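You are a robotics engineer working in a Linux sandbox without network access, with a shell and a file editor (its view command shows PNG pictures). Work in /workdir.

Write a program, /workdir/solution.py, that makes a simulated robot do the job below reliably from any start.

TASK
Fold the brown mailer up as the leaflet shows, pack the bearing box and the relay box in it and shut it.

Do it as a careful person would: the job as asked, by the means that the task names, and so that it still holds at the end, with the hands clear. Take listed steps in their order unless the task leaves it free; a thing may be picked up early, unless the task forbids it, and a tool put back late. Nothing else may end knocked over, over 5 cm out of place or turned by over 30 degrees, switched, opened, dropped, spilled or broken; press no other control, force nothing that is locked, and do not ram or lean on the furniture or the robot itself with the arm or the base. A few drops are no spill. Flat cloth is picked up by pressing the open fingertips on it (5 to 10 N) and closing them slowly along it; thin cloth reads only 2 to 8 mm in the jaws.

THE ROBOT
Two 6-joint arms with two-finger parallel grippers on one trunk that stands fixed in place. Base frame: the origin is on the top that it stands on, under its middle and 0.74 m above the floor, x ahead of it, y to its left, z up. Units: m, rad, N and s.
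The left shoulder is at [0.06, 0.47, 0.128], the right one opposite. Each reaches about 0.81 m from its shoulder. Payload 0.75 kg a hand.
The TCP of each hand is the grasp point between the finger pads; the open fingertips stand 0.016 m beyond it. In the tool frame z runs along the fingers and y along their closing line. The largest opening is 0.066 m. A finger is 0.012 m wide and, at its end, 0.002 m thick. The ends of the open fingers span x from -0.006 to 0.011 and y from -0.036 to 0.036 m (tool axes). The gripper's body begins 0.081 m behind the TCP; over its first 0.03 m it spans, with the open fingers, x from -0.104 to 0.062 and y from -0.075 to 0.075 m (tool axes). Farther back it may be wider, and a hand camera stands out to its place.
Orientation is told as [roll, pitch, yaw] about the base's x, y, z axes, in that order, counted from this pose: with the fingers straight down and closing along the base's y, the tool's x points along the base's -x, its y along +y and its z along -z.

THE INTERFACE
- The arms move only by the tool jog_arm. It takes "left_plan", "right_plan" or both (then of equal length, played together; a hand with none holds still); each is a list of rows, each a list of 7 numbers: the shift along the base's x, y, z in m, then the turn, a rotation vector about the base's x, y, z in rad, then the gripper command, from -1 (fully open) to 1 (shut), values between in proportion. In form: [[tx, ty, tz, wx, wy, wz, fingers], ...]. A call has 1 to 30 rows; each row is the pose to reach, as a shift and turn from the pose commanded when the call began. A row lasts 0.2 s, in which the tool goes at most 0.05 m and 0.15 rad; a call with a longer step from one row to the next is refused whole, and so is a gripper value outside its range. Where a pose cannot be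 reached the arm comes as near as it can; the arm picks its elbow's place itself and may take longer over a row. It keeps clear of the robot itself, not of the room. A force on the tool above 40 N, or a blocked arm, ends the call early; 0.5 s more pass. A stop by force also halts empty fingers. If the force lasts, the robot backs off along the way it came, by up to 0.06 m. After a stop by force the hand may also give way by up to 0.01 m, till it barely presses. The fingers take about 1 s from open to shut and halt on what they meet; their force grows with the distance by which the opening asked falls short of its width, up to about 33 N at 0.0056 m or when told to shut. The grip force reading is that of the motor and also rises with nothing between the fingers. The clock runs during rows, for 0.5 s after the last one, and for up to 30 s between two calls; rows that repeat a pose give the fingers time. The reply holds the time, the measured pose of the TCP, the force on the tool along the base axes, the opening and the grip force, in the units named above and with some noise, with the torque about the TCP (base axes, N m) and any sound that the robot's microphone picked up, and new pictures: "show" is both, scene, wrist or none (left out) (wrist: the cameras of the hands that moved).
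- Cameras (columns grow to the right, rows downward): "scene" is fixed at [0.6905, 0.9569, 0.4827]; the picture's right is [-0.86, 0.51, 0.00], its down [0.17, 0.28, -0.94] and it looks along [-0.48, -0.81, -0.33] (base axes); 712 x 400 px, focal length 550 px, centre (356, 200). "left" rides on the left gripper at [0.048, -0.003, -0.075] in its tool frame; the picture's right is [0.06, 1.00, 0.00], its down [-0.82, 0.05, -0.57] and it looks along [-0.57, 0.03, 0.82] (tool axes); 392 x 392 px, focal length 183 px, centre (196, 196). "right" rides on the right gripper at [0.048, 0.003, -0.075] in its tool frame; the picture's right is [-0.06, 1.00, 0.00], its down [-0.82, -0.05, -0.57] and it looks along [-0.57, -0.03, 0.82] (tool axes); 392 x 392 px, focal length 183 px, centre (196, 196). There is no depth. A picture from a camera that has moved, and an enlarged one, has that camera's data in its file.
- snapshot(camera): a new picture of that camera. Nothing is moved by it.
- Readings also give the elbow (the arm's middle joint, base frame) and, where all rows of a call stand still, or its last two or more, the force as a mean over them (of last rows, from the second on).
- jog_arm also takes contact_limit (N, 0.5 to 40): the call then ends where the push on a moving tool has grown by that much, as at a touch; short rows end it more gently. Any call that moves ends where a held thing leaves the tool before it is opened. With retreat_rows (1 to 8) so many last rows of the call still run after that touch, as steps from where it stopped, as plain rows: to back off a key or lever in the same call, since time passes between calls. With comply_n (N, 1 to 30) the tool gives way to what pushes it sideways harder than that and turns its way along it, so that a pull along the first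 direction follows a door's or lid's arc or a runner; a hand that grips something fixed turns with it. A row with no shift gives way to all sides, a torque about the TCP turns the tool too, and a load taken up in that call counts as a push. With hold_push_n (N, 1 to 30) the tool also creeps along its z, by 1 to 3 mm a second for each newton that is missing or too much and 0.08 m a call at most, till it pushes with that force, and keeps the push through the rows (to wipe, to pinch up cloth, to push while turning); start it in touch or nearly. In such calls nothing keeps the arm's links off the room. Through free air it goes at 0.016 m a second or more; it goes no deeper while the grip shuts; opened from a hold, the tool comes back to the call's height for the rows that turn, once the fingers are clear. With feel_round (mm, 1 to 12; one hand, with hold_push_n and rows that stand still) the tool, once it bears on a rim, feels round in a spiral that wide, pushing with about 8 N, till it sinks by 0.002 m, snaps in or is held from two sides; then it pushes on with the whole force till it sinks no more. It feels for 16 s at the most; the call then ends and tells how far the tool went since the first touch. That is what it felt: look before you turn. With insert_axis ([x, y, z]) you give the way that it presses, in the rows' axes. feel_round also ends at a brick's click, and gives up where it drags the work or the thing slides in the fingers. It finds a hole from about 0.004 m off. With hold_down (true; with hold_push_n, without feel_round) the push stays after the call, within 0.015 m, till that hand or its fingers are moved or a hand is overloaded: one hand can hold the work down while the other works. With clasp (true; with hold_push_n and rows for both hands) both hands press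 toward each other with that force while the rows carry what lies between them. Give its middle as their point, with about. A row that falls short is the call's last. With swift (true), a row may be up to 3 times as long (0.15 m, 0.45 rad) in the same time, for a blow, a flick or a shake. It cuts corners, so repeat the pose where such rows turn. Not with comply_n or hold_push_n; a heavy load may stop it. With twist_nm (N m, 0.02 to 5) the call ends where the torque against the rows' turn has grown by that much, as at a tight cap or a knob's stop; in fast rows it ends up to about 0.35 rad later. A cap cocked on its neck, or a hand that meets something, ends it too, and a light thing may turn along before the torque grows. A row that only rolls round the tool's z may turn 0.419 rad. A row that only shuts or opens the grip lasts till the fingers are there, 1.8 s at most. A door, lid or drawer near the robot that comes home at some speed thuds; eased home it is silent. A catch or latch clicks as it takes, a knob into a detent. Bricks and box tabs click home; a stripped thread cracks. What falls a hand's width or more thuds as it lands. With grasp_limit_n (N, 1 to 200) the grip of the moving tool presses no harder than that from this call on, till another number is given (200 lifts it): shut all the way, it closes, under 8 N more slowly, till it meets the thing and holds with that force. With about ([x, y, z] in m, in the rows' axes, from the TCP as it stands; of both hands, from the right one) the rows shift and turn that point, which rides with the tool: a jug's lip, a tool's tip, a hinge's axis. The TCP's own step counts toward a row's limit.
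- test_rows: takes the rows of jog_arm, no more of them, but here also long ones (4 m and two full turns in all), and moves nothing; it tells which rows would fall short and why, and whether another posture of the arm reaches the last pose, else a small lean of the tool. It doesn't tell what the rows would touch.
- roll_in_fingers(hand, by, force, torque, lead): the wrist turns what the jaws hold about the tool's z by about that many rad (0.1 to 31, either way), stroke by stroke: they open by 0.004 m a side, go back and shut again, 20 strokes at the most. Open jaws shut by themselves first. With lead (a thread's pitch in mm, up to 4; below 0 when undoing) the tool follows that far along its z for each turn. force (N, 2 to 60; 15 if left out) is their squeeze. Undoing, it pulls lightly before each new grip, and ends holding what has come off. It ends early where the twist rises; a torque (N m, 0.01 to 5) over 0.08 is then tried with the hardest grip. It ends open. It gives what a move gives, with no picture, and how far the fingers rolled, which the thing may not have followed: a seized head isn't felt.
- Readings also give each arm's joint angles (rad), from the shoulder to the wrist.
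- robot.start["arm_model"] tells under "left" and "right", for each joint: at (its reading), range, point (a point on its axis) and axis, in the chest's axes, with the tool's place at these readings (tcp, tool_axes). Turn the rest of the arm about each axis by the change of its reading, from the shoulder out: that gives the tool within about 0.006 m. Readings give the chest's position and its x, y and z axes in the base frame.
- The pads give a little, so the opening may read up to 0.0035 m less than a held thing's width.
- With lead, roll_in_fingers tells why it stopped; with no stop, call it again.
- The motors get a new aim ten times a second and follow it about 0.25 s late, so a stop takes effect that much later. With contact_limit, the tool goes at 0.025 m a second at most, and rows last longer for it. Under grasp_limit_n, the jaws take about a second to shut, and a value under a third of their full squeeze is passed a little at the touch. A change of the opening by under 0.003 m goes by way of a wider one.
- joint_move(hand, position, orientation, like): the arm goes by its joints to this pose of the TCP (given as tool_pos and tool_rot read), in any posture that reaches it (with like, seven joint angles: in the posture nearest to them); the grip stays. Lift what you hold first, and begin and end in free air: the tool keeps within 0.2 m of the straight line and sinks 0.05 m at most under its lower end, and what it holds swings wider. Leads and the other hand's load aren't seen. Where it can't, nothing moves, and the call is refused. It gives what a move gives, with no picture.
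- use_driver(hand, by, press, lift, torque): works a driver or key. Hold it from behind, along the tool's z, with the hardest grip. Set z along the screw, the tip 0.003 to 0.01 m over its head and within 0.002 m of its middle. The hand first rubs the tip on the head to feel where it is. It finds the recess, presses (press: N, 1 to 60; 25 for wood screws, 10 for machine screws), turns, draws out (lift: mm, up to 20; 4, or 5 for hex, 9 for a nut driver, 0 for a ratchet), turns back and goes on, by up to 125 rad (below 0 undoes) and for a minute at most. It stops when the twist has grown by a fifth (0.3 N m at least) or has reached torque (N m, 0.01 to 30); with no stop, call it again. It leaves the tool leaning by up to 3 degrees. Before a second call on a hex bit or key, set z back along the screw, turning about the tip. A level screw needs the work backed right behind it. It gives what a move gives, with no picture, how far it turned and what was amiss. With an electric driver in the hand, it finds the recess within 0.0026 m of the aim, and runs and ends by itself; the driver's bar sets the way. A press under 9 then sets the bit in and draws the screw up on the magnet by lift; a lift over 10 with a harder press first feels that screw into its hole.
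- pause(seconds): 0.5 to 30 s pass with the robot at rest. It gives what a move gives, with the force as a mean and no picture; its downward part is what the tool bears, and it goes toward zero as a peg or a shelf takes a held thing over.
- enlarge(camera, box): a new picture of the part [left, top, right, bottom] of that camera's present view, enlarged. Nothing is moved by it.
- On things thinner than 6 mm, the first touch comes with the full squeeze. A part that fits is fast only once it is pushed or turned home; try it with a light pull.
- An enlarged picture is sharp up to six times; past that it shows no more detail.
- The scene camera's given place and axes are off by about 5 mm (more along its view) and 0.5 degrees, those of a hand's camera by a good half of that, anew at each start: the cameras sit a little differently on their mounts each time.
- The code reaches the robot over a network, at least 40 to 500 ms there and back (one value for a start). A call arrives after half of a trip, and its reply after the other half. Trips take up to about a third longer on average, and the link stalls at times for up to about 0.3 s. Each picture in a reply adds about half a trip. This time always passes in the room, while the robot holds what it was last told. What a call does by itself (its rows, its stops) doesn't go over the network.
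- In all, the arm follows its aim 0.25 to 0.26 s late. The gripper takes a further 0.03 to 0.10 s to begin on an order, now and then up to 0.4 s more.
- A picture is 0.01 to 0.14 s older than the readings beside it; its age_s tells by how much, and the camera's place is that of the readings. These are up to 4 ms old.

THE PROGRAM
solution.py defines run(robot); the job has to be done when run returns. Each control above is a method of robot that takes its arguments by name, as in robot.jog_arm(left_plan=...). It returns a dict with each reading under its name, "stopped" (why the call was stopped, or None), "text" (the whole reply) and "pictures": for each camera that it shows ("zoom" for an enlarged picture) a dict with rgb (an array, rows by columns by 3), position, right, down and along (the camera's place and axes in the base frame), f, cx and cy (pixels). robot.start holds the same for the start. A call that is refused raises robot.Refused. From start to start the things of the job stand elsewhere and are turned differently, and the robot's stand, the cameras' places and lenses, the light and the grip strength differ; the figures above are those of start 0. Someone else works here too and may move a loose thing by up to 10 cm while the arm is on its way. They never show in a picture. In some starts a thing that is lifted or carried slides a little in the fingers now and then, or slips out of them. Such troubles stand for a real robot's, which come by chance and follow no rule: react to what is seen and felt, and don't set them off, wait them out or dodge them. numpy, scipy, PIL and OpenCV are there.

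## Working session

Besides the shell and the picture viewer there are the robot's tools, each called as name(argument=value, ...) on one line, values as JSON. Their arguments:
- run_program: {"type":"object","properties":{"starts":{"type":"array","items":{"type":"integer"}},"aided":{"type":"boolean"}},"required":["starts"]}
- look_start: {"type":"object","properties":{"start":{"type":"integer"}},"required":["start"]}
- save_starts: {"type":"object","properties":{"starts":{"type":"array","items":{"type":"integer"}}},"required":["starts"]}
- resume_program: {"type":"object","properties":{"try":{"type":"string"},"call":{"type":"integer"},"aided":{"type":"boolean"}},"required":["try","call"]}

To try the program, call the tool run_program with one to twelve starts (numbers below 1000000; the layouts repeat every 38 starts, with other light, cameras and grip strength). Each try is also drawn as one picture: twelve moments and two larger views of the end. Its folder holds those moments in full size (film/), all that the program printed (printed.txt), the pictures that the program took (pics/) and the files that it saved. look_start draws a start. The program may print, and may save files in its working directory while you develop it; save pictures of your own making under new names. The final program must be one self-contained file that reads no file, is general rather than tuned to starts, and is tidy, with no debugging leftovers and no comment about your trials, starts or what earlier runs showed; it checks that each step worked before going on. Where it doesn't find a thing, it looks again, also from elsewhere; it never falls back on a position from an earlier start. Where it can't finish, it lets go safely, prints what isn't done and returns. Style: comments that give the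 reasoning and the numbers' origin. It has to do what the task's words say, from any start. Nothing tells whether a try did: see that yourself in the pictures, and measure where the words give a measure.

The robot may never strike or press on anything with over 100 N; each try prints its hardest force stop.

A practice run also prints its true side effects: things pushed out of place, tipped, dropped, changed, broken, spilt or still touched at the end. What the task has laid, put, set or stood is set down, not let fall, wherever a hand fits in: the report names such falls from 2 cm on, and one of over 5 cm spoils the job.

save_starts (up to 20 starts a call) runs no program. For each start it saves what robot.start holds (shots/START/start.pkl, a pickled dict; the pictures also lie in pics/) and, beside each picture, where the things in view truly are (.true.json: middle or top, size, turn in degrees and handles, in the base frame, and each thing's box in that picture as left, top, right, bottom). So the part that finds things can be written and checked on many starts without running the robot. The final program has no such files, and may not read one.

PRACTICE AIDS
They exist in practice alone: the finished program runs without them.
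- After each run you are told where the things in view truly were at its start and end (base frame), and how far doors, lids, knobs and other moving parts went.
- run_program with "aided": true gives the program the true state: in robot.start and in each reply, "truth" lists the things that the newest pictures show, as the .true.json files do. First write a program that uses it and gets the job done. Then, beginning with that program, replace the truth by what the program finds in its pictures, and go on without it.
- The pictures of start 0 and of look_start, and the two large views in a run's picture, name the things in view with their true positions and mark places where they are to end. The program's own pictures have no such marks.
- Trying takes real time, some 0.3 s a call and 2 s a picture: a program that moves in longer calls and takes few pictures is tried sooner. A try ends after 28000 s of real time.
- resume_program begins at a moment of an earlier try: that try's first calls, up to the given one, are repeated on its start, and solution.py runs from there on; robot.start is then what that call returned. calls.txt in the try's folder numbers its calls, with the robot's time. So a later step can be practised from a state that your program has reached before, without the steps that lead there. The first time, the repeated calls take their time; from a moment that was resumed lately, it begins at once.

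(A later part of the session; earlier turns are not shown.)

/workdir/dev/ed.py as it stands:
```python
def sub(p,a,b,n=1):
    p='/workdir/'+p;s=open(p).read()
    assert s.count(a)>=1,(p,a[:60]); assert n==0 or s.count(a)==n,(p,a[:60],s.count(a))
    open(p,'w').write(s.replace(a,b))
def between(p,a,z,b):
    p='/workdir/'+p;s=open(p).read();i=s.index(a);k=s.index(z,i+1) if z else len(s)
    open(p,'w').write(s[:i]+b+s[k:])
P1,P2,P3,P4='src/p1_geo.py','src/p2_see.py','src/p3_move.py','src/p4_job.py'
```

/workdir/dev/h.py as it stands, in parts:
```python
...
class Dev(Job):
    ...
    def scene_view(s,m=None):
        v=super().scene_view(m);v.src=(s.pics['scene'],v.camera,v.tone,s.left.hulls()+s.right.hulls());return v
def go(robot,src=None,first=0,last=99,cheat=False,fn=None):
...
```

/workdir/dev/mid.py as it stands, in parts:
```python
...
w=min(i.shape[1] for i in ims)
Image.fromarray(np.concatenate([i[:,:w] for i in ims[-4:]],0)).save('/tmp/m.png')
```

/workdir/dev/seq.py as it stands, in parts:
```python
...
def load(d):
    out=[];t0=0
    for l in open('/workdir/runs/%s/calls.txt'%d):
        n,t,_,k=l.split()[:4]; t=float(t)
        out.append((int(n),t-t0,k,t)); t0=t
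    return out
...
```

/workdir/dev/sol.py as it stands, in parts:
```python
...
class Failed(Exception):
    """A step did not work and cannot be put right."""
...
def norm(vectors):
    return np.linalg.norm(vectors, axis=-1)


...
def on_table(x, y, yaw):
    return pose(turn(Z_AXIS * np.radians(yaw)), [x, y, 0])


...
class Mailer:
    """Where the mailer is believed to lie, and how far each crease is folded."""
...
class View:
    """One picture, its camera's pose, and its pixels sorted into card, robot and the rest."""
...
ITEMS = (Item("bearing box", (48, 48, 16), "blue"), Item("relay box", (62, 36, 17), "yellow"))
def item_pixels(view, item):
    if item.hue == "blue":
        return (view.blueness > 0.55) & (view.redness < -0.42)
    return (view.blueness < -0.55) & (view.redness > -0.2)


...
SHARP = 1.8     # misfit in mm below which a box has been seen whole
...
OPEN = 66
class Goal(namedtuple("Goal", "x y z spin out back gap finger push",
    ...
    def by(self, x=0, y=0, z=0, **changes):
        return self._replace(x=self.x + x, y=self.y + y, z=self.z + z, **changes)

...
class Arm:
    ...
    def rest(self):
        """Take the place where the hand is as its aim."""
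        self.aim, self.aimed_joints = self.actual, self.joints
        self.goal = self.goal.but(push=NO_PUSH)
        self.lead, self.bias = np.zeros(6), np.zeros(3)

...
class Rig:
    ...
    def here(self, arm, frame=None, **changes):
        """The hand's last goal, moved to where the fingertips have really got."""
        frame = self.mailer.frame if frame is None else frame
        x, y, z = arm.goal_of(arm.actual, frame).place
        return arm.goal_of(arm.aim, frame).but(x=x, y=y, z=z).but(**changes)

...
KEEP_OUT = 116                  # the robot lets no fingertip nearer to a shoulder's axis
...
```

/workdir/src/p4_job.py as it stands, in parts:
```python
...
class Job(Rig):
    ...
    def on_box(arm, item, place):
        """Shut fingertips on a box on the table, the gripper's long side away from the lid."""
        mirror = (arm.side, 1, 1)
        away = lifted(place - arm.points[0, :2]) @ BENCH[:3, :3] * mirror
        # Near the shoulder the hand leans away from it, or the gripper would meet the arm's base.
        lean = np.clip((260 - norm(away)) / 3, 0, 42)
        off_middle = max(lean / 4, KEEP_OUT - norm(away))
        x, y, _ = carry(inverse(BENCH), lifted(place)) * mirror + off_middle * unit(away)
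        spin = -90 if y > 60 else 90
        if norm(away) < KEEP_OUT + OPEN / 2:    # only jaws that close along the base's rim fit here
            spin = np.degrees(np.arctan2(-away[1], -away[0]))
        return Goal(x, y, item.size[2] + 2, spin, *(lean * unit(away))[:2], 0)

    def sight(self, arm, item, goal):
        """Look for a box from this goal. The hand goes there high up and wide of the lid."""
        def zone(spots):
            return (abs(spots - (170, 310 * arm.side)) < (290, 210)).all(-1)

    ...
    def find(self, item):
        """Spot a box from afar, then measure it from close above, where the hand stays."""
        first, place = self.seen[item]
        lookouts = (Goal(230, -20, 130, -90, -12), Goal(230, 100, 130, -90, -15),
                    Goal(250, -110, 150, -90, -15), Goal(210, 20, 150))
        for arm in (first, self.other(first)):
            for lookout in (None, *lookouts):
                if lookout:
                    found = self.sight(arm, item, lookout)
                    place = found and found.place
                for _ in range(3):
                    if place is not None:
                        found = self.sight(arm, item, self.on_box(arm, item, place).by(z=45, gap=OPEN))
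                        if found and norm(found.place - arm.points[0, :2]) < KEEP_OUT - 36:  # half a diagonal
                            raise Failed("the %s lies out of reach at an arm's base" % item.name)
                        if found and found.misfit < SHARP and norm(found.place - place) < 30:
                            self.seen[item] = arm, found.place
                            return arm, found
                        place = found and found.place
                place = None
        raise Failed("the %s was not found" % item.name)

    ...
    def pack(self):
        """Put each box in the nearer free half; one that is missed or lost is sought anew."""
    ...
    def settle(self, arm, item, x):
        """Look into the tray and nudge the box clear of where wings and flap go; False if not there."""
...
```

```bash
cd /workdir && cat src/p[1-4]*.py > solution.py; cat mk.sh; cat dev/h.py; cat dev/slipear.py; sed -n 250,266p src/p2_see.py; sed -n 620,675p src/p4_job.py; sed -n 855,905p src/p4_job.py
```

```text
cd /workdir; cat src/p[1-4]*.py > dev/sol.py; python3 -m py_compile dev/sol.py
cat > /workdir/solution.py <<F
import sys; sys.path.insert(0,'/workdir/dev')
from h import *
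def run(robot): go(robot,$1)
F
import sys,pickle,glob,time,traceback
import sol
from sol import *
np.set_printoptions(precision=1,suppress=True,linewidth=200)
TN={'front wall':'front','back wall':'back','lid':'lid','tuck flap':'flap'}
for a,b in(('right','+'),('left','-')):
    for c,d in(('front ear','front ear'),('back ear','back ear'),('lid wing','wing'),('outer wall','outer'),('wall top','top'),('inner wall','inner')): TN[a+' '+c]=d+b
def sh(k): return k.replace('ront ','').replace('ack e','e')
class Dev(Job):
    cheat=False;holder=None
    def __init__(s,robot):
        s.n=0;s.tang={};s.things={};s.shown={};s.Mt=None;s.pics={};s.note(robot.start);s.Ms=s.Mt;super().__init__(robot)
    def __getstate__(s): return {k:v for k,v in s.__dict__.items() if k not in('robot','r')}
    def note(s,r):
        if 'truth' not in r: return
        s.fresh=[]
        for t in r['truth']:
            n=t['name'].replace('brown mailer ','')
            if n in TN: s.tang[TN[n]]=t['now'];s.fresh.append(TN[n])
            else: s.things[n]=t
            if n=='brown mailer': s.Mt=on_table(t['centre'][0]*1e3,t['centre'][1]*1e3,t['yaw']);s.tilt=t.get('tilt')
    def call(s,c,**k):
        r=super().call(c,**k);s.n+=1;s.note(r);s.r=r
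        extra=[l for l in r['text'].split('\n') if not l.startswith(('left_','right_','chest','time_s','stops so far','hardest')) and 'joints allow' not in l] if c in('jog_arm','pause') else []
        st=[f for f in traceback.extract_stack() if f.filename.endswith('sol.py') and f.name not in('go','play','call','<lambda>')]
        w='/'.join('%s:%d'%(f.name,f.lineno) for f in st[-2:])
        if extra and not re.search('click, click|lock_tabs.*left the tool',w+str(extra)): s.k=getattr(s,'k',0)+1;s.k<9 and print('  !!',s.n,w,[e[:90] for e in extra])
        if c in('jog_arm','pause'):
            s.t=r['time_s'];F=s.mailer.frame;o=[]
            for a in s.arms:
                if a.name+'_plan' in k:
                    p=a.goal_of(a.actual,F).place;q=a.goal_of(a.aim,F).place
                    o.append('%s%s e%s F%s w%.0f'%(a.mark,p.round().astype(int),(p-q).round().astype(int),(np.array(r[a.name+'_force'])@F[:3,:3]*[a.side,1,1]).round().astype(int),a.width))
                    if a.joints[1]<-.27: print('  posture',s.n,w,a.joints[1].round(2))
            ch=' '.join('%s=%.0f'%(sh(n),v) for n,v in s.tang.items() if abs(v-s.shown.get(n,0))>=1.5 and not s.shown.update({n:v}))
            if s.Mt is not None:
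                D=inverse(s.Ms)@s.Mt
                if norm(D[:2,3])>1.9 or abs(yaw_of(D))>1.1 or s.tilt: ch+=' dM(%.0f %.0f %.0f) t%s'%(*D[:2,3],yaw_of(D),s.tilt);s.Ms=s.Mt
            print(s.n,w,*o,'|',ch,*['!!']*len(extra),file=LOG)
        else: s.pics[k['camera']]=list(r['pictures'].values())[0]
        return r
    def hand_view(s,arm):
        v=super().hand_view(arm);v.src=(s.pics[arm.name],v.camera,v.tone,s.other(arm).hulls()[:1]);return v
    def scene_view(s,m=None):
        v=super().scene_view(m);v.src=(s.pics['scene'],v.camera,v.tone,s.left.hulls()+s.right.hulls());return v
def go(robot,src=None,first=0,last=99,cheat=False,fn=None):
    global LOG
    sys.stdout=open('out.txt','w',buffering=1);LOG=open('log.txt','w',buffering=1)
    if src:
        import os
        c=[pickle.load(open(f,'rb')) for f in glob.glob('/workdir/runs/%s/state_%02d_*'%(src,first-1))]
        j=min(c,key=lambda j:norm(j.left.reading[:3,3]-np.array(robot.start['left_tool_pos'])*1e3)+norm(j.right.reading[:3,3]-np.array(robot.start['right_tool_pos'])*1e3)+abs(j.t-robot.start['time_s']))
        j.robot=robot;j.note(robot.start)
        for a in j.arms: a.read(robot.start)
    else: j=Dev(robot)
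    m0,f0=sol.recognise,sol.find_item
    def match(views,guess,expected,*a):
        t=time.process_time();m,q=m0(views,guess,expected,*a);t=time.process_time()-t
        pickle.dump(dict(views=[v.src for v in views],guess=guess,expected=expected,args=a,Mt=j.Mt,tang=dict(j.tang),est=m,D=getattr(j,'D',None)),open('look_%03d.pkl'%j.n,'wb'))
        o='look %d q%.2f %.0fs M(%.0f %.0f %.0f) '%(j.n,q,t,*m.frame[:2,3],yaw_of(m.frame))+' '.join('%s=%.0f'%(sh(n),m.angles[n]) for n in expected)
        if j.Mt is not None:
            D=inverse(j.D@j.Mt)@m.frame
            o+=' err(%.1f %.1f %.1f) '%(*D[:2,3],yaw_of(D))+' '.join('%s:%.0f/%.0f'%(sh(n),m.angles[n],v) for n,v in j.tang.items() if abs(v-m.angles[n])>3.5)
            if cheat:
                if norm(D[:2,3])>2.5 or abs(yaw_of(D))>1.3: m=Mailer(j.D@j.Mt,m.angles)
                m=m.folded({n:(v if abs(v)>1 else 0) for n,v in j.tang.items()});q=1
        print(o,file=LOG);return m,q
    def find_item(view,item,zone,*a):
        r=f0(view,item,zone,*a);t=j.things.get(item.name)
        pickle.dump(dict(view=view.src,item=item,args=a,true=t),open('item_%03d.pkl'%j.n,'wb'))
        print('item',j.n,item.name[:5],r and 'm%.1f %s %.0f'%r,t and r and 'err %s %.0f'%(r.place-j.D[:2,3]-np.array(t['centre'][:2])*1e3,wrap(r.yaw-t['yaw'],90)),t and t['centre'],t and t.get('tilt') or '',file=LOG)
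        return r
    sol.recognise=match;sol.find_item=find_item
    if fn: return fn(j)
    for i,(name,f) in enumerate(j.steps()):
        if not first<=i<=last: continue
        print('==',i,name,file=LOG)
        j.stops=0
        try: f()
        except Exception as e:
            print('FAILED',i,name,j.n,repr(e))
            if not isinstance(e,Failed): traceback.print_exc(file=sys.stdout)
            j.scene_view();return
        if i==0 and j.Mt is not None:
            j.D=pose(np.eye(3),j.mailer.frame[:3,3]-j.Mt[:3,3]);print('cal',j.D[:2,3],'%.1f'%wrap(yaw_of(j.mailer.frame)-yaw_of(j.Mt)),*[x for a in j.arms for x in((a.offsets*1e3).round().astype(int),a.mount[:3,3])])
        j.wait(.5);pickle.dump(j,open('state_%02d_%d.pkl'%(i,j.n),'wb'));print('ok%d@%d'%(i,j.n),end=' ',flush=True)
    if last>50: j.withdraw()
    j.scene_view();print('DONE t=%.0f'%j.t)
"""Stand-in for an ear that slides: the right hand's grip is eased in one chosen swing."""
from h import *
import h
def run_slip(robot,src,which,last=5,gap=5):
    count=[0];g0=Dev.go
    def go_(s,plans,*a,**k):
        if sys._getframe(1).f_code.co_name=='swing':
            count[0]+=1
            if count[0] in which:
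                n=which[count[0]]
                plans={**plans,s.right:[g.but(gap=gap) if n[0]<=i<n[1] else g for i,g in enumerate(plans[s.right])]}
        return g0(s,plans,*a,**k)
    Dev.go=go_
    h.go(robot,src=src,first=5,last=last)
               key=lambda result: result[1])


Item = namedtuple("Item", "name size hue")
ITEMS = (Item("bearing box", (48, 48, 16), "blue"), Item("relay box", (62, 36, 17), "yellow"))


def item_pixels(view, item):
    if item.hue == "blue":
        return (view.blueness > 0.55) & (view.redness < -0.42)
    return (view.blueness < -0.55) & (view.redness > -0.2)


Sighting = namedtuple("Sighting", "misfit place yaw")
SHARP = 1.8     # misfit in mm below which a box has been seen whole


        self.raise_side(arm)
        self.roll_side(arm)
        self.let_go(self.left)

    def hold(self, arm):
        """Hold the tray by a wall's top, leaning well out of the lid's way.

        The second finger hangs outside the wall, so the first cannot slide into the wing's way.
        """
        goal = WALL_TOP
        self.go({arm: goal.by(x=30, z=45, out=30)})
        for _ in range(3):
            self.press({arm: goal}, (-4.5, 0, -21))
            # If the second finger has landed on the top, the first stands 8 mm too high.
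            excess = self.here(arm).z - goal.z
            if -7 < excess < 4:
                break
            goal = goal.by(x=np.sign(excess) * 2.5)
        self.holder = arm

    def check_hold(self):
        """Set the holding finger down anew if the tray has slid from under it, or has swung round."""
        arm = self.holder
        if arm and not (85 < self.here(arm).x < 97 and self.lies_straight(2)):
            self.let_go(arm)
            self.square_tray()
            self.hold(arm)
            self.look([self.other(arm)])

    def let_go(self, arm):
        self.holder = None
        self.lift([arm], 20)
        self.stand_back([arm])

    def lies_straight(self, slack):
        """A tray can only be set straight once both side walls stand; till then any pose has to do."""
        error = (self.mailer.frame[:2, 3] - (self.safe_x, 0)) * (1, 0.6)
        return (abs(yaw_of(self.mailer.frame) - 90) < 6 * slack and norm(error) < 12 * slack
                or self.mailer.angles["outer-"] < 75)

    def square_tray(self, slack=1):
        """Drag the tray straight with a fingertip on each side wall."""
        target, grip = on_table(self.safe_x, 0, 90), Goal(89.5, -8, 63, 90, 25, gap=0)
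        self.look(self.arms)
        for _ in range(3):
            if self.lies_straight(slack):
                return
            self.go({arm: grip.by(x=30, z=45) for arm in self.arms})
            frames = [part_way(self.mailer.frame, target, share) for share in np.linspace(0, 1, 5)]
            self.drag({arm: [arm.goal_of(arm.pose_of(grip, frame), BENCH, gap=0, finger=0)
                             for frame in frames] for arm in self.arms}, (-3, 0, -10), target)
            self.look(self.arms)

    # ---- the lid

    def on_lid(self, slope, x, up, inward, **more):
        self.go(both((20, 55, 0)))

    def withdraw(self):
        """Let go of everything and take the hands up and away."""
        self.stops = 0
        eased = {arm: self.here(arm, BENCH, push=NO_PUSH) for arm in self.arms}
        self.go({arm: [goal, goal.but(gap=min(OPEN, arm.width + 20))] for arm, goal in eased.items()},
                frame=BENCH, grasp_limit_n=200)
        self.go({arm: [arm.goal.but(z=max(arm.goal.z, 130)), HOME.by(x=20, z=40)] for arm in self.arms},
                frame=BENCH)

    def steps(self):
        return [
            ("find the blank", self.calibrate),
            ("bring it between the arms", self.fetch_blank),
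            ("fold the front wall", self.fold_front),
            ("fold the left ears", lambda: self.fold_ears(self.left)),
            ("fold the right ears", lambda: self.fold_ears(self.right)),
            ("raise the back wall", self.raise_back),
            ("roll the left side wall", self.left_side),
            ("roll the right side wall", self.right_side),
            ("set the tray straight", self.square_tray),
            ("pack the boxes", self.pack),
            ("fold the wings", self.fold_wings),
            ("fold the tuck flap", self.fold_flap),
            ("lower the lid", self.lower_lid),
            ("tuck the flap in", self.tuck),
            ("press the mailer shut", self.press_shut),
        ]


def run(robot):
    job = Job(robot)
    steps = job.steps()
    try:
        while steps:
            job.stops = 0
            steps[0][1]()
            steps.pop(0)
        print("The mailer is folded, packed and shut.")
    except Exception as trouble:    # whatever went wrong, the hands must still let go
        print("Stopped: %s. Not done: %s." % (trouble, "; ".join(name for name, _ in steps)))
    try:
        job.withdraw()
    except robot.Refused as trouble:
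        print("The hands could not be taken away: %s" % trouble)
```

```bash
cd /workdir && cat dev/ed.py && python3 - <<'E'
import sys; sys.path.insert(0,'dev')
from ed import *
sub(P4,"""        spin = -90 if y > 60 else 90
        if norm(away) <""","""        x += np.clip(130 - x, 0, 12)            # the fingers widen upward and must clear the tray's wall
        spin = -90 if y > 60 else 90
        if norm(away) <""")
sub(P4,"(170, 310 * arm.side)) < (290, 210)","(170, 300 * arm.side)) < (290, 220)")
sub(P4,"""                        found = self.sight(arm, item, self.on_box(arm, item, place).by(z=45, gap=OPEN))
""","""                        top = self.on_box(arm, item, place)
                        found = self.sight(arm, item, top.by(z=45 if top.x > 145 else 65, gap=OPEN))
""")
E
sh mk.sh 'last=9'
```

```text
def sub(p,a,b,n=1):
    p='/workdir/'+p;s=open(p).read()
    assert s.count(a)>=1,(p,a[:60]); assert n==0 or s.count(a)==n,(p,a[:60],s.count(a))
    open(p,'w').write(s.replace(a,b))
def between(p,a,z,b):
    p='/workdir/'+p;s=open(p).read();i=s.index(a);k=s.index(z,i+1) if z else len(s)
    open(p,'w').write(s[:i]+b+s[k:])
P1,P2,P3,P4='src/p1_geo.py','src/p2_see.py','src/p3_move.py','src/p4_job.py'
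```

run_program(starts=[11410], aided=true)

```text
start 11410: the program ran to its end; ended at 673 s after 342 calls; force stops 0; side effects: none; picture: runs/123_start11410/film.png
truly, at the start (base frame, m): brown mailer middle [0.227, -0.049, 0.002], turned 66.0 degrees; bearing box middle [0.149, -0.353, 0.008], turned -23.0 degrees; brown mailer inside top [0.224, -0.048, 0.003], turned 66.0 degrees; relay box middle [0.131, 0.211, 0.009], turned 179.0 degrees; brown mailer right front ear middle [0.349, 0.021, 0.002], turned to -0.0 degrees (shut 90.0, open 0.0); brown mailer right outer wall middle [0.277, 0.063, 0.002], turned to -0.0 degrees (shut 90.0, open 0.0); brown mailer right wall top middle [0.291, 0.093, 0.002], turned to 0.0 degrees (shut 90.0, open 0.0); brown mailer front wall middle [0.304, -0.083, 0.002], turned to 0.0 degrees (shut 90.0, open 0.0); brown mailer right inner wall middle [0.304, 0.123, 0.002], turned to 0.0 degrees (shut 90.0, open 0.0); brown mailer right back ear middle [0.198, 0.088, 0.002], turned to 0.0 degrees (shut 90.0, open 0.0); brown mailer back wall middle [0.151, -0.015, 0.002], turned to -0.0 degrees (shut 90.0, open 0.0); brown mailer left front ear middle [0.256, -0.186, 0.002], turned to -0.0 degrees (shut 90.0, open 0.0); brown mailer left outer wall middle [0.178, -0.162, 0.002], turned to -0.0 degrees (shut 90.0, open 0.0); brown mailer right lid wing middle [0.118, 0.113, 0.002], turned to 0.0 degrees (shut 90.0, open 0.0); brown mailer lid middle [0.076, 0.018, 0.002], turned to -0.0 degrees (shut 90.0, open 0.0); brown mailer left wall top middle [0.164, -0.192, 0.002], turned to 0.0 degrees (shut 90.0, open 0.0)
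truly, at the end (base frame, m): brown mailer middle [0.212, -0.003, 0.002], turned 89.0 degrees; bearing box middle [0.208, -0.034, 0.011], turned -1.0 degrees; brown mailer inside top [0.208, -0.003, 0.003], turned 89.0 degrees; relay box middle [0.208, 0.029, 0.012], turned 178.0 degrees; brown mailer left lid wing middle [0.146, -0.105, 0.113], turned to 0.5 degrees (shut 90.0, open 0.0); brown mailer right lid wing middle [0.151, 0.102, 0.113], turned to 0.6 degrees (shut 90.0, open 0.0); brown mailer left wall top middle [0.21, -0.093, 0.061], turned to 87.5 degrees (shut 90.0, open 0.0); brown mailer right wall top middle [0.214, 0.088, 0.06], turned to 93.1 degrees (shut 90.0, open 0.0); brown mailer left outer wall middle [0.21, -0.096, 0.031], turned to 89.5 degrees (shut 90.0, open 0.0); brown mailer left inner wall middle [0.21, -0.089, 0.032], turned to 91.8 degrees (shut 90.0, open 0.0); brown mailer right outer wall middle [0.214, 0.091, 0.031], turned to 89.5 degrees (shut 90.0, open 0.0); brown mailer left back ear middle [0.177, -0.092, 0.032], turned to 89.4 degrees (shut 90.0, open 0.0); brown mailer right inner wall middle [0.214, 0.084, 0.031], turned to 86.2 degrees (shut 90.0, open 0.0); brown mailer right back ear middle [0.181, 0.088, 0.032], turned to 89.5 degrees (shut 90.0, open 0.0); brown mailer right front ear middle [0.245, 0.087, 0.031], turned to 89.4 degrees (shut 90.0, open 0.0); brown mailer lid middle [0.148, -0.001, 0.113], turned to 0.1 degrees (shut 90.0, open 0.0)
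truly, parts that move: brown mailer right front ear turns from 90 (shut) to 0 (open) degrees: -0 at the start, -37.9 to 157.5 on the way, 89.4 at the end; brown mailer right outer wall turns from 90 (shut) to 0 (open) degrees: -0 at the start, -0.2 to 90.5 on the way, 89.5 at the end; brown mailer right wall top turns from 90 (shut) to 0 (open) degrees: 0 at the start, 0 to 97.9 on the way, 93.1 at the end; brown mailer front wall turns from 90 (shut) to 0 (open) degrees: 0 at the start, 0 to 150.8 on the way, 87.4 at the end; brown mailer right inner wall turns from 90 (shut) to 0 (open) degrees: 0 at the start, 0 to 108.8 on the way, 86.2 at the end; brown mailer right back ear turns from 90 (shut) to 0 (open) degrees: 0 at the start, 0 to 172 on the way, 89.5 at the end; brown mailer back wall turns from 90 (shut) to 0 (open) degrees: -0 at the start, -0 to 92.6 on the way, 85 at the end; brown mailer left front ear turns from 90 (shut) to 0 (open) degrees: -0 at the start, -37.9 to 157.7 on the way, 89.4 at the end
```

```bash
cd /workdir && cat runs/123_start11410/out.txt; sed -n '/== 9/,$p' runs/123_start11410/log.txt | cut -c1-170
```

```text
cal [ 4.1 -4.4] -0.2 [-12  -7  -1  58 -25 -37] [-1.1 -1.9  1.4] [  0  -4   8 -32  -4   8] [-1.   1.  -0.2]
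ok0@24 ok1@57 ok2@87 ok3@135 ok4@183 ok5@205 ok6@243 ok7@283 ok8@288 ok9@341 DONE t=673
== 9 pack the boxes
289 find:996/sight:980 -[348  53  62] e[ 0  0 -1] F[-3 -2  5] w66 | 
item 290 beari m0.5 [ 148.7 -357.9] 67 err [-4.4 -0.5] 0 [0.149, -0.353, 0.008] 
291 slide:1008/press:786 -[347  52  26] e[0 0 0] F[-3 -1  4] w0 | 
292 slide:1008/press:790 -[347  52  18] e[0 0 0] F[-3 -2 29] w0 | 
293 slide:1008/press:797 -[347  52  18] e[0 0 0] F[ 0 -1 28] w0 | 
294 shift:1020/slide:1011 -[317  30  18] e[-6 -4  0] F[ 4  5 13] w0 | 
295 slide:1013/lift:802 -[317  32  57] e[-1  1  0] F[ 1  0 -7] w0 | 
296 find:996/sight:980 -[325  34  60] e[ 1  0 -3] F[-3 -3  3] w66 | 
item 297 beari m0.7 [ 171.5 -327.8] 64 err [-3.6 -0.4] -0 [0.171, -0.323, 0.008] 
298 slide:1008/press:786 -[317  33  28] e[-2  1  2] F[-2 -2  4] w0 | 
299 slide:1008/press:790 -[319  30  17] e[ 0 -2 -1] F[-3 -2 18] w0 | 
300 slide:1008/press:797 -[319  30  17] e[0 0 0] F[ 2  4 23] w0 | 
301 shift:1020/slide:1011 -[234  20  16] e[-2  0 -2] F[-8 -6 -3] w0 | 
302 slide:1013/lift:802 -[234  19  55] e[ 0 -1 -1] F[ 1  0 -8] w0 | 
303 find:996/sight:980 -[237  18  63] e[ 1 -2  0] F[ 0  1 -8] w66 | 
item 304 beari m0.4 [ 184.  -247.4] 156 err [-3.1 -0. ] 0 [0.183, -0.243, 0.008] 
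305 pick:1079/sight:980 -[244  23  43] e[-1  0  0] F[-2  0  6] w66 | 
item 306 beari m0.4 [ 183.9 -247.5] 66 err [-3.2 -0.1] -0 [0.183, -0.243, 0.008] 
307 pack:1053/pick:1083 -[246  22   2] e[ 1 -1 -1] F[2 1 4] w47 | 
308 pack:1055/put_in:1097 -[161  -4  18] e[1 1 1] F[ 9  4 -2] w47 | 
309 pack:1055/put_in:1100 -[32 -2 27] e[-1 -2  2] F[-2 -2  4] w47 | 
310 pack:1055/put_in:1102 -[32 -1  6] e[-1 -1  1] F[-2 -3  6] w47 | 
311 pack:1055/put_in:1104 -[32 -2  6] e[0 0 0] F[10  4  0] w58 |  dM(-2 -0 -0) t0
312 pack:1055/put_in:1105 -[32 -6 92] e[ 0  0 -3] F[-1  0 -7] w58 | 
313 pack:1056/settle:1114 -[32 -7 93] e[-1 -1 -2] F[-13  -6   0] w66 | 
look 315 q0.52 0s M(216 -7 89)  err(0.8 0.6 -0.5) inner+:92/86
item 315 beari m1.0 [211.8 -38.5] 89 err [-0.3 -0. ] -0 [0.208, -0.034, 0.011] 
316 pack:1056/settle:1124 -[160 -30 128] e[ 0  0 -2] F[-11  -6   0] w66 | 
317 settle:1125/stand_back:821 -[152  -8 128] e[-1  0 -2] F[-10  -6   1] w66 | 
318 find:996/sight:980 +[277  83  62] e[ 0  2 -2] F[-1  0  5] w66 | 
item 319 relay m0.6 [140.  275.7] -2 err [0.9 2.1] 0 [0.135, 0.278, 0.009] 
320 slide:1008/press:786 +[278  80  27] e[ 1 -1  0] F[-1 -1  5] w0 | 
321 slide:1008/press:790 +[277  81  18] e[ 0  0 -1] F[ 0 -2 16] w0 | 
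322 slide:1008/press:797 +[276  81  18] e[0 0 0] F[-2 -1 18] w0 | 
323 shift:1020/slide:1011 +[245  31  18] e[-1 -1 -1] F[-6 -2  1] w0 | 
324 slide:1013/lift:802 +[244  32  58] e[-1  1  0] F[ 0  0 -8] w0 | 
325 find:996/sight:980 +[245  32  64] e[-1  0  0] F[-1  0  6] w66 | 
326 find:996/sight:980 +[245  32  63] e[-1  0 -1] F[-3 -2  4] w66 | 
item 327 relay m0.5 [189.5 242.2] 179 err [1.4 1.6] 0 [0.184, 0.245, 0.009] 
328 pick:1079/sight:980 +[247  30  42] e[-1  1 -1] F[ 0 -1  6] w66 | 
item 329 relay m0.4 [189.5 242.8] 180 err [1.4 2.2] 1 [0.184, 0.245, 0.009] 
330 pack:1053/pick:1083 +[249  28   3] e[ 1 -1  0] F[-1  0  6] w35 | 
331 pack:1055/put_in:1097 +[160  -4  20] e[0 1 3] F[8 5 1] w35 | 
332 pack:1055/put_in:1100 +[32 -3 27] e[-1 -3  2] F[-2 -1  4] w35 | 
333 pack:1055/put_in:1102 +[33  0  7] e[0 0 2] F[-3 -2  9] w35 | 
334 pack:1055/put_in:1104 +[33  1  7] e[0 1 0] F[ 3  1 -6] w45 | 
335 pack:1055/put_in:1105 +[33 -6 92] e[ 1  0 -3] F[-2  0 -7] w45 | 
336 pack:1056/settle:1114 +[33 -6 95] e[0 0 0] F[-1  1 -5] w66 | 
look 338 q0.48 0s M(215 -6 89)  err(1.8 0.7 0.4) inner+:91/86
item 338 relay m0.9 [211.6  26.1] 179 err [-0.5  1.5] 1 [0.208, 0.029, 0.012] 
339 pack:1056/settle:1124 +[160 -29 128] e[ 0  1 -2] F[-10  -6  -1] w66 | 
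340 settle:1125/stand_back:821 +[166  -2 128] e[ 0  1 -2] F[-11  -6   1] w66 | 
341 wait:700 | 
```

```bash
cd /workdir && cat > solution.py <<'E'
import sys; sys.path.insert(0,'/workdir/dev')
from h import *
def f(j):
    for a in j.arms:
        a.commanded=a.reading; a.rest()
    j.mailer=Mailer(on_table(215,-2.4,89),j.mailer.angles)
    arm=j.right; item=ITEMS[0]
    j.seen[ITEMS[0]]=(j.right,np.array([184.,-247]));j.seen[ITEMS[1]]=(j.left,np.array([140.,275]))
    arm.goal=j.here(arm,gap=57)
    print(j.settle(arm,item,33))
    j.pack(); j.scene_view()
def run(robot): go(robot,src='123_start11410',first=9,fn=f)
E
```

```text
(no output)
```

resume_program(try="121_start11410", call=303, aided=true)

```text
start 11410: the program crashed; ended at 696 s after 42 calls; force stops 0; side effects: spare bearing was dropped, not set down; bearing box was let fall 7 cm into its place; picture: runs/124_start11410/film.png
truly, at the start (base frame, m): brown mailer middle [0.227, -0.049, 0.002], turned 66.0 degrees; bearing box middle [0.149, -0.353, 0.008], turned -23.0 degrees; brown mailer inside top [0.224, -0.048, 0.003], turned 66.0 degrees; relay box middle [0.131, 0.211, 0.009], turned 179.0 degrees; brown mailer right front ear middle [0.349, 0.021, 0.002], turned to -0.0 degrees (shut 90.0, open 0.0); brown mailer right outer wall middle [0.277, 0.063, 0.002], turned to -0.0 degrees (shut 90.0, open 0.0); brown mailer right wall top middle [0.291, 0.093, 0.002], turned to 0.0 degrees (shut 90.0, open 0.0); brown mailer front wall middle [0.304, -0.083, 0.002], turned to 0.0 degrees (shut 90.0, open 0.0); brown mailer right inner wall middle [0.304, 0.123, 0.002], turned to 0.0 degrees (shut 90.0, open 0.0); brown mailer right back ear middle [0.198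, 0.088, 0.002], turned to 0.0 degrees (shut 90.0, open 0.0); brown mailer back wall middle [0.151, -0.015, 0.002], turned to -0.0 degrees (shut 90.0, open 0.0); brown mailer left front ear middle [0.256, -0.186, 0.002], turned to -0.0 degrees (shut 90.0, open 0.0); brown mailer left outer wall middle [0.178, -0.162, 0.002], turned to -0.0 degrees (shut 90.0, open 0.0); brown mailer right lid wing middle [0.118, 0.113, 0.002], turned to 0.0 degrees (shut 90.0, open 0.0); brown mailer lid middle [0.076, 0.018, 0.002], turned to -0.0 degrees (shut 90.0, open 0.0); brown mailer left wall top middle [0.164, -0.192, 0.002], turned to 0.0 degrees (shut 90.0, open 0.0)
truly, at the end (base frame, m): brown mailer middle [0.211, 0.002, 0.002], turned 89.0 degrees; bearing box middle [0.213, -0.117, 0.008], turned 0.0 degrees; brown mailer inside top [0.207, 0.002, 0.003], turned 89.0 degrees; relay box middle [0.135, 0.278, 0.009], turned 178.0 degrees; brown mailer left wall top middle [0.21, -0.088, 0.061], turned to 88.7 degrees (shut 90.0, open 0.0); brown mailer left lid wing middle [0.146, -0.1, 0.113], turned to 0.4 degrees (shut 90.0, open 0.0); brown mailer left outer wall middle [0.21, -0.091, 0.031], turned to 89.5 degrees (shut 90.0, open 0.0); brown mailer left inner wall middle [0.21, -0.084, 0.032], turned to 90.6 degrees (shut 90.0, open 0.0); brown mailer left front ear middle [0.242, -0.088, 0.031], turned to 89.4 degrees (shut 90.0, open 0.0); brown mailer left back ear middle [0.177, -0.087, 0.032], turned to 89.4 degrees (shut 90.0, open 0.0); brown mailer right lid wing middle [0.15, 0.107, 0.113], turned to 0.6 degrees (shut 90.0, open 0.0); brown mailer lid middle [0.148, 0.003, 0.113], turned to 0.2 degrees (shut 90.0, open 0.0); brown mailer front wall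 middle [0.267, 0.001, 0.031], turned to 86.4 degrees (shut 90.0, open 0.0); brown mailer right wall top middle [0.213, 0.093, 0.06], turned to 92.9 degrees (shut 90.0, open 0.0); brown mailer back wall middle [0.155, 0.003, 0.031], turned to 85.1 degrees (shut 90.0, open 0.0); brown mailer tuck flap middle [0.142, 0.004, 0.191], turned to -0.0 degrees (shut 90.0, open 0.0)
truly, parts that move: brown mailer right front ear turns from 90 (shut) to 0 (open) degrees: -0 at the start, -0 to 89.4 on the way, 89.4 at the end; brown mailer right outer wall turns from 90 (shut) to 0 (open) degrees: -0 at the start, -0 to 89.5 on the way, 89.5 at the end; brown mailer right wall top turns from 90 (shut) to 0 (open) degrees: 0 at the start, 0 to 92.9 on the way, 92.9 at the end; brown mailer front wall turns from 90 (shut) to 0 (open) degrees: 0 at the start, 0 to 86.4 on the way, 86.4 at the end; brown mailer right inner wall turns from 90 (shut) to 0 (open) degrees: 0 at the start, 0 to 86.4 on the way, 86.4 at the end; brown mailer right back ear turns from 90 (shut) to 0 (open) degrees: 0 at the start, 0 to 89.4 on the way, 89.4 at the end; brown mailer back wall turns from 90 (shut) to 0 (open) degrees: -0 at the start, -0 to 85.1 on the way, 85.1 at the end; brown mailer left front ear turns from 90 (shut) to 0 (open) degrees: -0 at the start, -0 to 89.4 on the way, 89.4 at the end
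Traceback (most recent call last):
  File "solution.py", line 12, in run
    def run(robot): go(robot,src='123_start11410',first=9,fn=f)
                    ~~^^^^^^^^^^^^^^^^^^^^^^^^^^^^^^^^^^^^^^^^^
  File "/workdir/dev/h.py", line 74, in go
    if fn: return fn(j)
                  ~~^^^
  File "solution.py", line 11, in f
    j.pack(); j.scene_view()
    ~~~~~~^^
  File "/workdir/dev/sol.py", line 1053, in pack
    arm = self.pick(item)
  File "/workdir/dev/sol.py", line 1063, in pick
    arm, found = self.find(item)
                 ~~~~~~~~~^^^^^^
  File "/workdir/dev/sol.py", line 1004, in find
    raise Failed("the %s was not found" % item.name)
sol.Failed: the bearing box was not found
```

```bash
cd /workdir && cat runs/124_start11410/out.txt runs/124_start11410/printed.txt; cut -c1-170 runs/124_start11410/log.txt | head -40
```

```text
False
Traceback (most recent call last):
  File "solution.py", line 12, in run
    def run(robot): go(robot,src='123_start11410',first=9,fn=f)
                    ~~^^^^^^^^^^^^^^^^^^^^^^^^^^^^^^^^^^^^^^^^^
  File "/workdir/dev/h.py", line 74, in go
    if fn: return fn(j)
                  ~~^^^
  File "solution.py", line 11, in f
    j.pack(); j.scene_view()
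    ~~~~~~^^
  File "/workdir/dev/sol.py", line 1053, in pack
    arm = self.pick(item)
  File "/workdir/dev/sol.py", line 1063, in pick
    arm, found = self.find(item)
                 ~~~~~~~~~^^^^^^
  File "/workdir/dev/sol.py", line 1004, in find
    raise Failed("the %s was not found" % item.name)
sol.Failed: the bearing box was not found
289 settle:1114 -[ 34  -5 112] e[ 1  1 17] F[13  4 -2] w66 | front=86 dM(3 1 -0) t0
look 291 q0.52 0s M(215 -1 89)  err(1.7 0.3 -0.3) inner+:92/86
item 291 beari None None [0.213, -0.117, 0.008] 
292 settle:1124 -[160 -31 144] e[ 0 -1 14] F[-12  -6   1] w66 | 
293 settle:1125/stand_back:821 -[160 -10 144] e[ 0 -1 14] F[-10  -6   2] w66 | 
294 find:996/sight:980 -[248  25  69] e[1 0 6] F[-3  0  6] w66 | 
item 295 beari m15.6 [ 216.7 -120.6] 1 err [-0.4  0.9] 1 [0.213, -0.117, 0.008] 
296 find:996/sight:980 -[129  -4  87] e[-1  1  4] F[10  5 -1] w66 | 
item 297 beari m8.2 [ 216.  -123.9] 89 err [-1.1 -2.5] -1 [0.213, -0.117, 0.008] 
298 find:996/sight:980 -[128  -4  84] e[-1  0  1] F[-2  0  5] w66 | 
item 299 beari m8.4 [ 216.3 -123.5] 88 err [-0.8 -2.1] -2 [0.213, -0.117, 0.008] 
300 find:991/sight:980 -[230 -21 125] e[ 1  0 -5] F[ 9  5 -5] w66 | 
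301 find:991/sight:980 -[229 -22 130] e[ 0 -1  0] F[-2  0 -7] w66 | 
item 302 beari m1.5 [ 213.9 -122.4] -0 err [-3.2 -1. ] -0 [0.213, -0.117, 0.008] 
303 find:996/sight:980 -[154   0  93] e[25  2 10] F[ 8  4 -1] w66 | 
304 find:996/sight:980 -[128   0  83] e[-1  2  0] F[ 8  3 -1] w66 | 
item 305 beari m8.2 [ 216.  -123.8] 89 err [-1.1 -2.4] -1 [0.213, -0.117, 0.008] 
306 find:996/sight:980 -[130  -4  83] e[1 0 0] F[10  4 -3] w66 | 
item 307 beari m7.8 [ 216.8 -124.7] 178 err [-0.3 -3.3] -2 [0.213, -0.117, 0.008] 
308 find:996/sight:980 -[129  -5  83] e[0 0 0] F[ 9  4 -1] w66 | 
item 309 beari m7.6 [ 216.5 -124.5] -2 err [-0.6 -3.1] -2 [0.213, -0.117, 0.008] 
310 find:991/sight:980 -[233 100 124] e[ 2  0 -6] F[ 9  1 -4] w66 | 
311 find:991/sight:980 -[232 100 129] e[ 1  0 -1] F[ 0  0 -8] w66 | 
item 312 beari None None [0.213, -0.117, 0.008] 
313 find:991/sight:980 -[ 248 -112  150] e[ 1 -1  0] F[ 0  0 -8] w66 | 
item 314 beari None None [0.213, -0.117, 0.008] 
315 find:991/sight:980 -[209  21 150] e[-1  1  0] F[ 8  4 -5] w66 | 
item 316 beari m1.2 [ 216.3 -120.3] 89 err [-0.8  1.1] -1 [0.213, -0.117, 0.008] 
317 find:996/sight:980 -[128  -5  84] e[-1  0  1] F[10  4  0] w66 | 
item 318 beari m2.6 [ 215.4 -123.6] 179 err [-1.7 -2.2] -1 [0.213, -0.117, 0.008] 
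319 find:996/sight:980 -[127  -4  83] e[-2  0  0] F[-8 -4  3] w66 | 
item 320 beari m2.7 [ 215.7 -123.7] 89 err [-1.4 -2.2] -1 [0.213, -0.117, 0.008] 
321 find:996/sight:980 -[129  -5  82] e[ 0 -1 -1] F[-13  -6   0] w66 | 
item 322 beari m7.6 [ 216.2 -123.8] 178 err [-0.9 -2.4] -2 [0.213, -0.117, 0.008] 
323 find:991/sight:980 +[230 -11 136] e[-1 -1  6] F[ 0 -1 -6] w66 | 
item 324 beari None None [0.213, -0.117, 0.008] 
325 find:991/sight:980 +[227 111 131] e[-1  1  1] F[-2 -1 -8] w66 | 
item 326 beari None None [0.213, -0.117, 0.008] 
327 find:991/sight:980 +[253 -98 150] e[0 1 0] F[-1 -1 -8] w66 | 
item 328 beari None None [0.213, -0.117, 0.008] 
```

```bash
cd /workdir && sed -n '/^class View/,/^def /p' src/p2_see.py | head -80; cat dev/vi.py
```

```text
class View:
    """One picture, its camera's pose, and its pixels sorted into card, robot and the rest."""

    def __init__(self, picture, camera, tone=None, hulls=()):
        self.camera, self.focal = camera, picture["f"]
        self.centre = np.array([picture["cx"], picture["cy"]]) - 0.5
        rgb = picture["rgb"].astype(np.float32) + 4
        self.colour = np.log(cv2.GaussianBlur(rgb, (0, 0), 0.6))
        red, green, blue = cv2.split(cv2.GaussianBlur(rgb, (0, 0), 1.1))
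        self.redness, self.blueness = np.log(red / green), np.log(blue / green)
        self.tone = tone or self.card_tone(green)
        redness, blueness, bright = self.tone
        self.redness -= redness
        self.blueness -= blueness
        # Card is 0.11 to 0.16 redder than table and walls; the robot has a third of its light.
        self.card = (abs(self.redness - 0.04) < 0.1) & (abs(self.blueness + 0.05) < 0.25)
        self.card &= green > 0.2 * bright
        # Its lit faces look like the table, so the hulls round the arms are left out as well.
        robot = np.uint8(green < 0.5 * bright)
        for hull in hulls:
            cv2.fillConvexPoly(robot, cv2.convexHull(np.int32(self.project(hull))), 1)
        self.robot = (robot > 0) & ~self.card
        self.kinds = np.float32(np.dstack([self.card, self.robot, ~(self.card | self.robot)]))
        self.votes = cv2.resize(self.kinds[..., 0] - self.kinds[..., 2], None,
                                fx=0.25, fy=0.25, interpolation=cv2.INTER_AREA)

    def card_tone(self, green):
        """Each camera has its own cast, so the card's colour is taken from the picture."""
        lit = green > 70
        level = np.percentile(self.redness[lit], 98)
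        for _ in range(4):
            card = lit & (abs(self.redness - level) < 0.05)
            level = np.median(self.redness[card])
        return level, np.median(self.blueness[card]), np.median(green[card])

    def project(self, points):
        local = (points - self.camera[:3, 3]) @ self.camera[:3, :3]
        return local[..., :2] / np.maximum(local[..., 2:], 10) * self.focal + self.centre

    def on_plane(self, pixels, z):
        rays = lifted((pixels - self.centre) / self.focal, 1) @ self.camera[:3, :3].T
        reach = (z - self.camera[2, 3]) / np.minimum(rays[..., 2:], -1e-3)
        return self.camera[:3, 3] + rays * reach

    def overlap(self, outlines):
        """Card pixels less background pixels under these polygons."""
        mask = np.zeros(self.votes.shape, np.uint8)
        for outline in outlines:
            cv2.fillPoly(mask, [np.int32(self.project(outline) * 4 - 6)], 1, shift=4)
        return self.votes[mask > 0].sum()


def sample(image, pixels, outside):
import sys,pickle,glob; sys.path.insert(0,'/workdir/dev')
from sol import *
ims=[]
for f in sys.argv[1:]:
    d=pickle.load(open(f,'rb'));v=View(*d['view']);it=[i for i in ITEMS if i.name==d['item'].name][0];t=d['true']
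    if not t: continue
    r=find_item(v,it,*d['args']);c=v.project(np.array(t['centre'])*1e3)
    rgb=d['view'][0]['rgb'];m=item_pixels(v,it)
    h=int(max(20,v.focal*55/norm(np.array(t['centre'])*1e3-v.camera[:3,3])));s=140/(2*h)
    A=np.float32([[s,0,70-s*c[0]],[0,s,70-s*c[1]]])
    a=cv2.warpAffine(np.ascontiguousarray(rgb),A,(140,140));b=cv2.warpAffine(np.uint8(m)*255,A,(140,140))
    cv2.drawContours(a,cv2.findContours(np.uint8(b>127),cv2.RETR_LIST,1)[0],-1,(255,0,0),1)
    if r:
        P=v.project(carry(on_table(*r[1:]),grid((-.5,.5),(-.5,.5),(0,1))*it.size+Z_AXIS*(d['args'] or [0])[0]))
        cv2.polylines(a,[cv2.convexHull(np.int32((P-c)*s+70))],True,(0,255,0),1)
        cv2.putText(a,'%.2f %.0f %.0f'%(r[0],*(np.array(r[1:3])-np.array(t['centre'][:2])*1e3)),(2,135),0,.42,(255,255,255),1)
    cv2.putText(a,f[5:8]+'/'+f.split('start')[1][:-4].replace('item_',''),(2,10),0,.38,(255,255,0),1)
    ims.append(a)
while len(ims)%8: ims.append(ims[0]*0)
cv2.imwrite('/workdir/pics/v.png',np.vstack([np.hstack(ims[i:i+8]) for i in range(0,len(ims),8)])[...,::-1])
```

```bash
cd /workdir && cat > dev/vm.py <<'E'
import sys,pickle,glob; sys.path.insert(0,'/workdir/dev')
from sol import *
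ims=[]
for f in sys.argv[1:]:
    d=pickle.load(open(f,'rb'));v=View(*d['view']);it=[i for i in ITEMS if i.name==d['item'].name][0]
    a=np.ascontiguousarray(d['view'][0]['rgb']).copy();m=cv2.morphologyEx(np.uint8(item_pixels(v,it)), cv2.MORPH_OPEN, np.ones((2, 2)))
    cv2.drawContours(a,cv2.findContours(cv2.dilate(m,np.ones((3,3))),cv2.RETR_LIST,1)[0],-1,(255,0,0),1)
    cv2.putText(a,f[5:8]+'/'+f[-7:-4],(2,10),0,.4,(255,255,0),1)
    ims.append(a)
while len(ims)%3: ims.append(ims[0]*0)
cv2.imwrite('/tmp/m.png',np.vstack([np.hstack(ims[i:i+3]) for i in range(0,len(ims),3)])[...,::-1])
E
python3 dev/vm.py runs/124_start11410/item_{295,297,318}.pkl; ls runs/*/item_*.pkl | wc -l
```

```text
717
```

View /tmp/m.png

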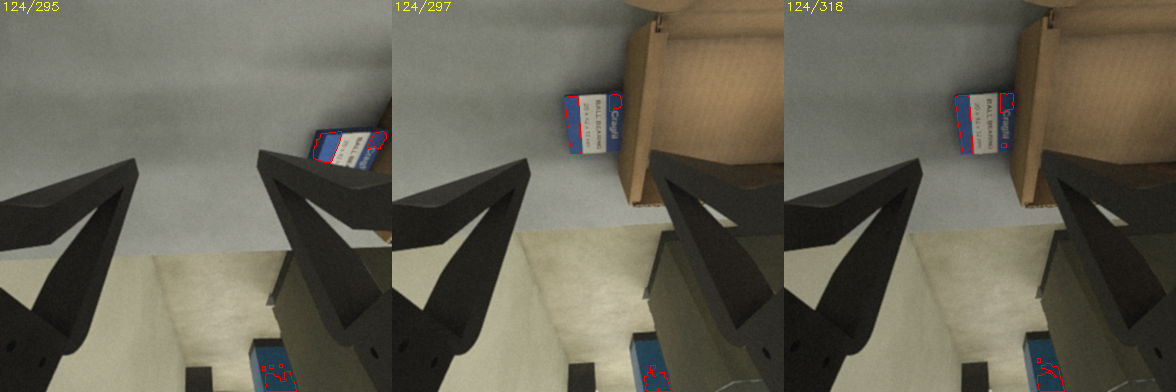

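```bash
cd /workdir && python3 - <<'E'
import sys; sys.path.insert(0,'dev')
from ed import *
between(P4,"""                for _ in range(3):
                    if place is not None:""","""                place = None
        raise Failed("the %s was not found""",
"""                # Card right beside a box blurs its outline: then a place seen twice has to do.
                for misfit, surprise in ((SHARP, 30), (SHARP, 30), (SHARP, 30), (10, 4)):
                    if place is not None:
                        top = self.on_box(arm, item, place)
                        found = self.sight(arm, item, top.by(z=45 if top.x > 145 else 65, gap=OPEN))
                        if found and norm(found.place - arm.points[0, :2]) < KEEP_OUT - 36:  # half a diagonal
                            raise Failed("the %s lies out of reach at an arm's base" % item.name)
                        if found and found.misfit < misfit and norm(found.place - place) < surprise:
                            self.seen[item] = arm, found.place
                            return arm, found
                        place = found and found.place
""")
E
cat src/p[1-4]*.py > dev/sol.py
```

```text
(no output)
```

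resume_program(try="121_start11410", call=303, aided=true)

```text
start 11410: the program ran to its end; ended at 718 s after 58 calls; force stops 0; side effects: none; picture: runs/125_start11410/film.png
truly, at the start (base frame, m): brown mailer middle [0.227, -0.049, 0.002], turned 66.0 degrees; bearing box middle [0.149, -0.353, 0.008], turned -23.0 degrees; brown mailer inside top [0.224, -0.048, 0.003], turned 66.0 degrees; relay box middle [0.131, 0.211, 0.009], turned 179.0 degrees; brown mailer right front ear middle [0.349, 0.021, 0.002], turned to -0.0 degrees (shut 90.0, open 0.0); brown mailer right outer wall middle [0.277, 0.063, 0.002], turned to -0.0 degrees (shut 90.0, open 0.0); brown mailer right wall top middle [0.291, 0.093, 0.002], turned to 0.0 degrees (shut 90.0, open 0.0); brown mailer front wall middle [0.304, -0.083, 0.002], turned to 0.0 degrees (shut 90.0, open 0.0); brown mailer right inner wall middle [0.304, 0.123, 0.002], turned to 0.0 degrees (shut 90.0, open 0.0); brown mailer right back ear middle [0.198, 0.088, 0.002], turned to 0.0 degrees (shut 90.0, open 0.0); brown mailer back wall middle [0.151, -0.015, 0.002], turned to -0.0 degrees (shut 90.0, open 0.0); brown mailer left front ear middle [0.256, -0.186, 0.002], turned to -0.0 degrees (shut 90.0, open 0.0); brown mailer left outer wall middle [0.178, -0.162, 0.002], turned to -0.0 degrees (shut 90.0, open 0.0); brown mailer right lid wing middle [0.118, 0.113, 0.002], turned to 0.0 degrees (shut 90.0, open 0.0); brown mailer lid middle [0.076, 0.018, 0.002], turned to -0.0 degrees (shut 90.0, open 0.0); brown mailer left wall top middle [0.164, -0.192, 0.002], turned to 0.0 degrees (shut 90.0, open 0.0)
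truly, at the end (base frame, m): brown mailer middle [0.212, 0.0, 0.002], turned 89.0 degrees; bearing box middle [0.208, -0.033, 0.011], turned -1.0 degrees; brown mailer inside top [0.208, 0.0, 0.003], turned 89.0 degrees; relay box middle [0.209, 0.031, 0.012], turned 179.0 degrees; brown mailer right lid wing middle [0.15, 0.104, 0.113], turned to 0.6 degrees (shut 90.0, open 0.0); brown mailer left lid wing middle [0.146, -0.103, 0.113], turned to 0.4 degrees (shut 90.0, open 0.0); brown mailer left wall top middle [0.21, -0.091, 0.061], turned to 88.7 degrees (shut 90.0, open 0.0); brown mailer right wall top middle [0.213, 0.09, 0.06], turned to 92.9 degrees (shut 90.0, open 0.0); brown mailer right outer wall middle [0.213, 0.093, 0.031], turned to 89.5 degrees (shut 90.0, open 0.0); brown mailer left outer wall middle [0.21, -0.094, 0.031], turned to 89.5 degrees (shut 90.0, open 0.0); brown mailer left inner wall middle [0.21, -0.087, 0.032], turned to 90.6 degrees (shut 90.0, open 0.0); brown mailer right inner wall middle [0.213, 0.086, 0.031], turned to 86.4 degrees (shut 90.0, open 0.0); brown mailer right front ear middle [0.245, 0.089, 0.031], turned to 89.4 degrees (shut 90.0, open 0.0); brown mailer right back ear middle [0.18, 0.09, 0.032], turned to 89.4 degrees (shut 90.0, open 0.0); brown mailer left back ear middle [0.177, -0.09, 0.032], turned to 89.4 degrees (shut 90.0, open 0.0); brown mailer lid middle [0.148, 0.001, 0.113], turned to 0.1 degrees (shut 90.0, open 0.0)
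truly, parts that move: brown mailer right front ear turns from 90 (shut) to 0 (open) degrees: -0 at the start, -0 to 89.4 on the way, 89.4 at the end; brown mailer right outer wall turns from 90 (shut) to 0 (open) degrees: -0 at the start, -0 to 89.5 on the way, 89.5 at the end; brown mailer right wall top turns from 90 (shut) to 0 (open) degrees: 0 at the start, 0 to 92.9 on the way, 92.9 at the end; brown mailer front wall turns from 90 (shut) to 0 (open) degrees: 0 at the start, 0 to 86.4 on the way, 86.4 at the end; brown mailer right inner wall turns from 90 (shut) to 0 (open) degrees: 0 at the start, 0 to 86.4 on the way, 86.4 at the end; brown mailer right back ear turns from 90 (shut) to 0 (open) degrees: 0 at the start, 0 to 89.4 on the way, 89.4 at the end; brown mailer back wall turns from 90 (shut) to 0 (open) degrees: -0 at the start, -0 to 85.1 on the way, 85 at the end; brown mailer left front ear turns from 90 (shut) to 0 (open) degrees: -0 at the start, -0 to 89.4 on the way, 89.4 at the end
```

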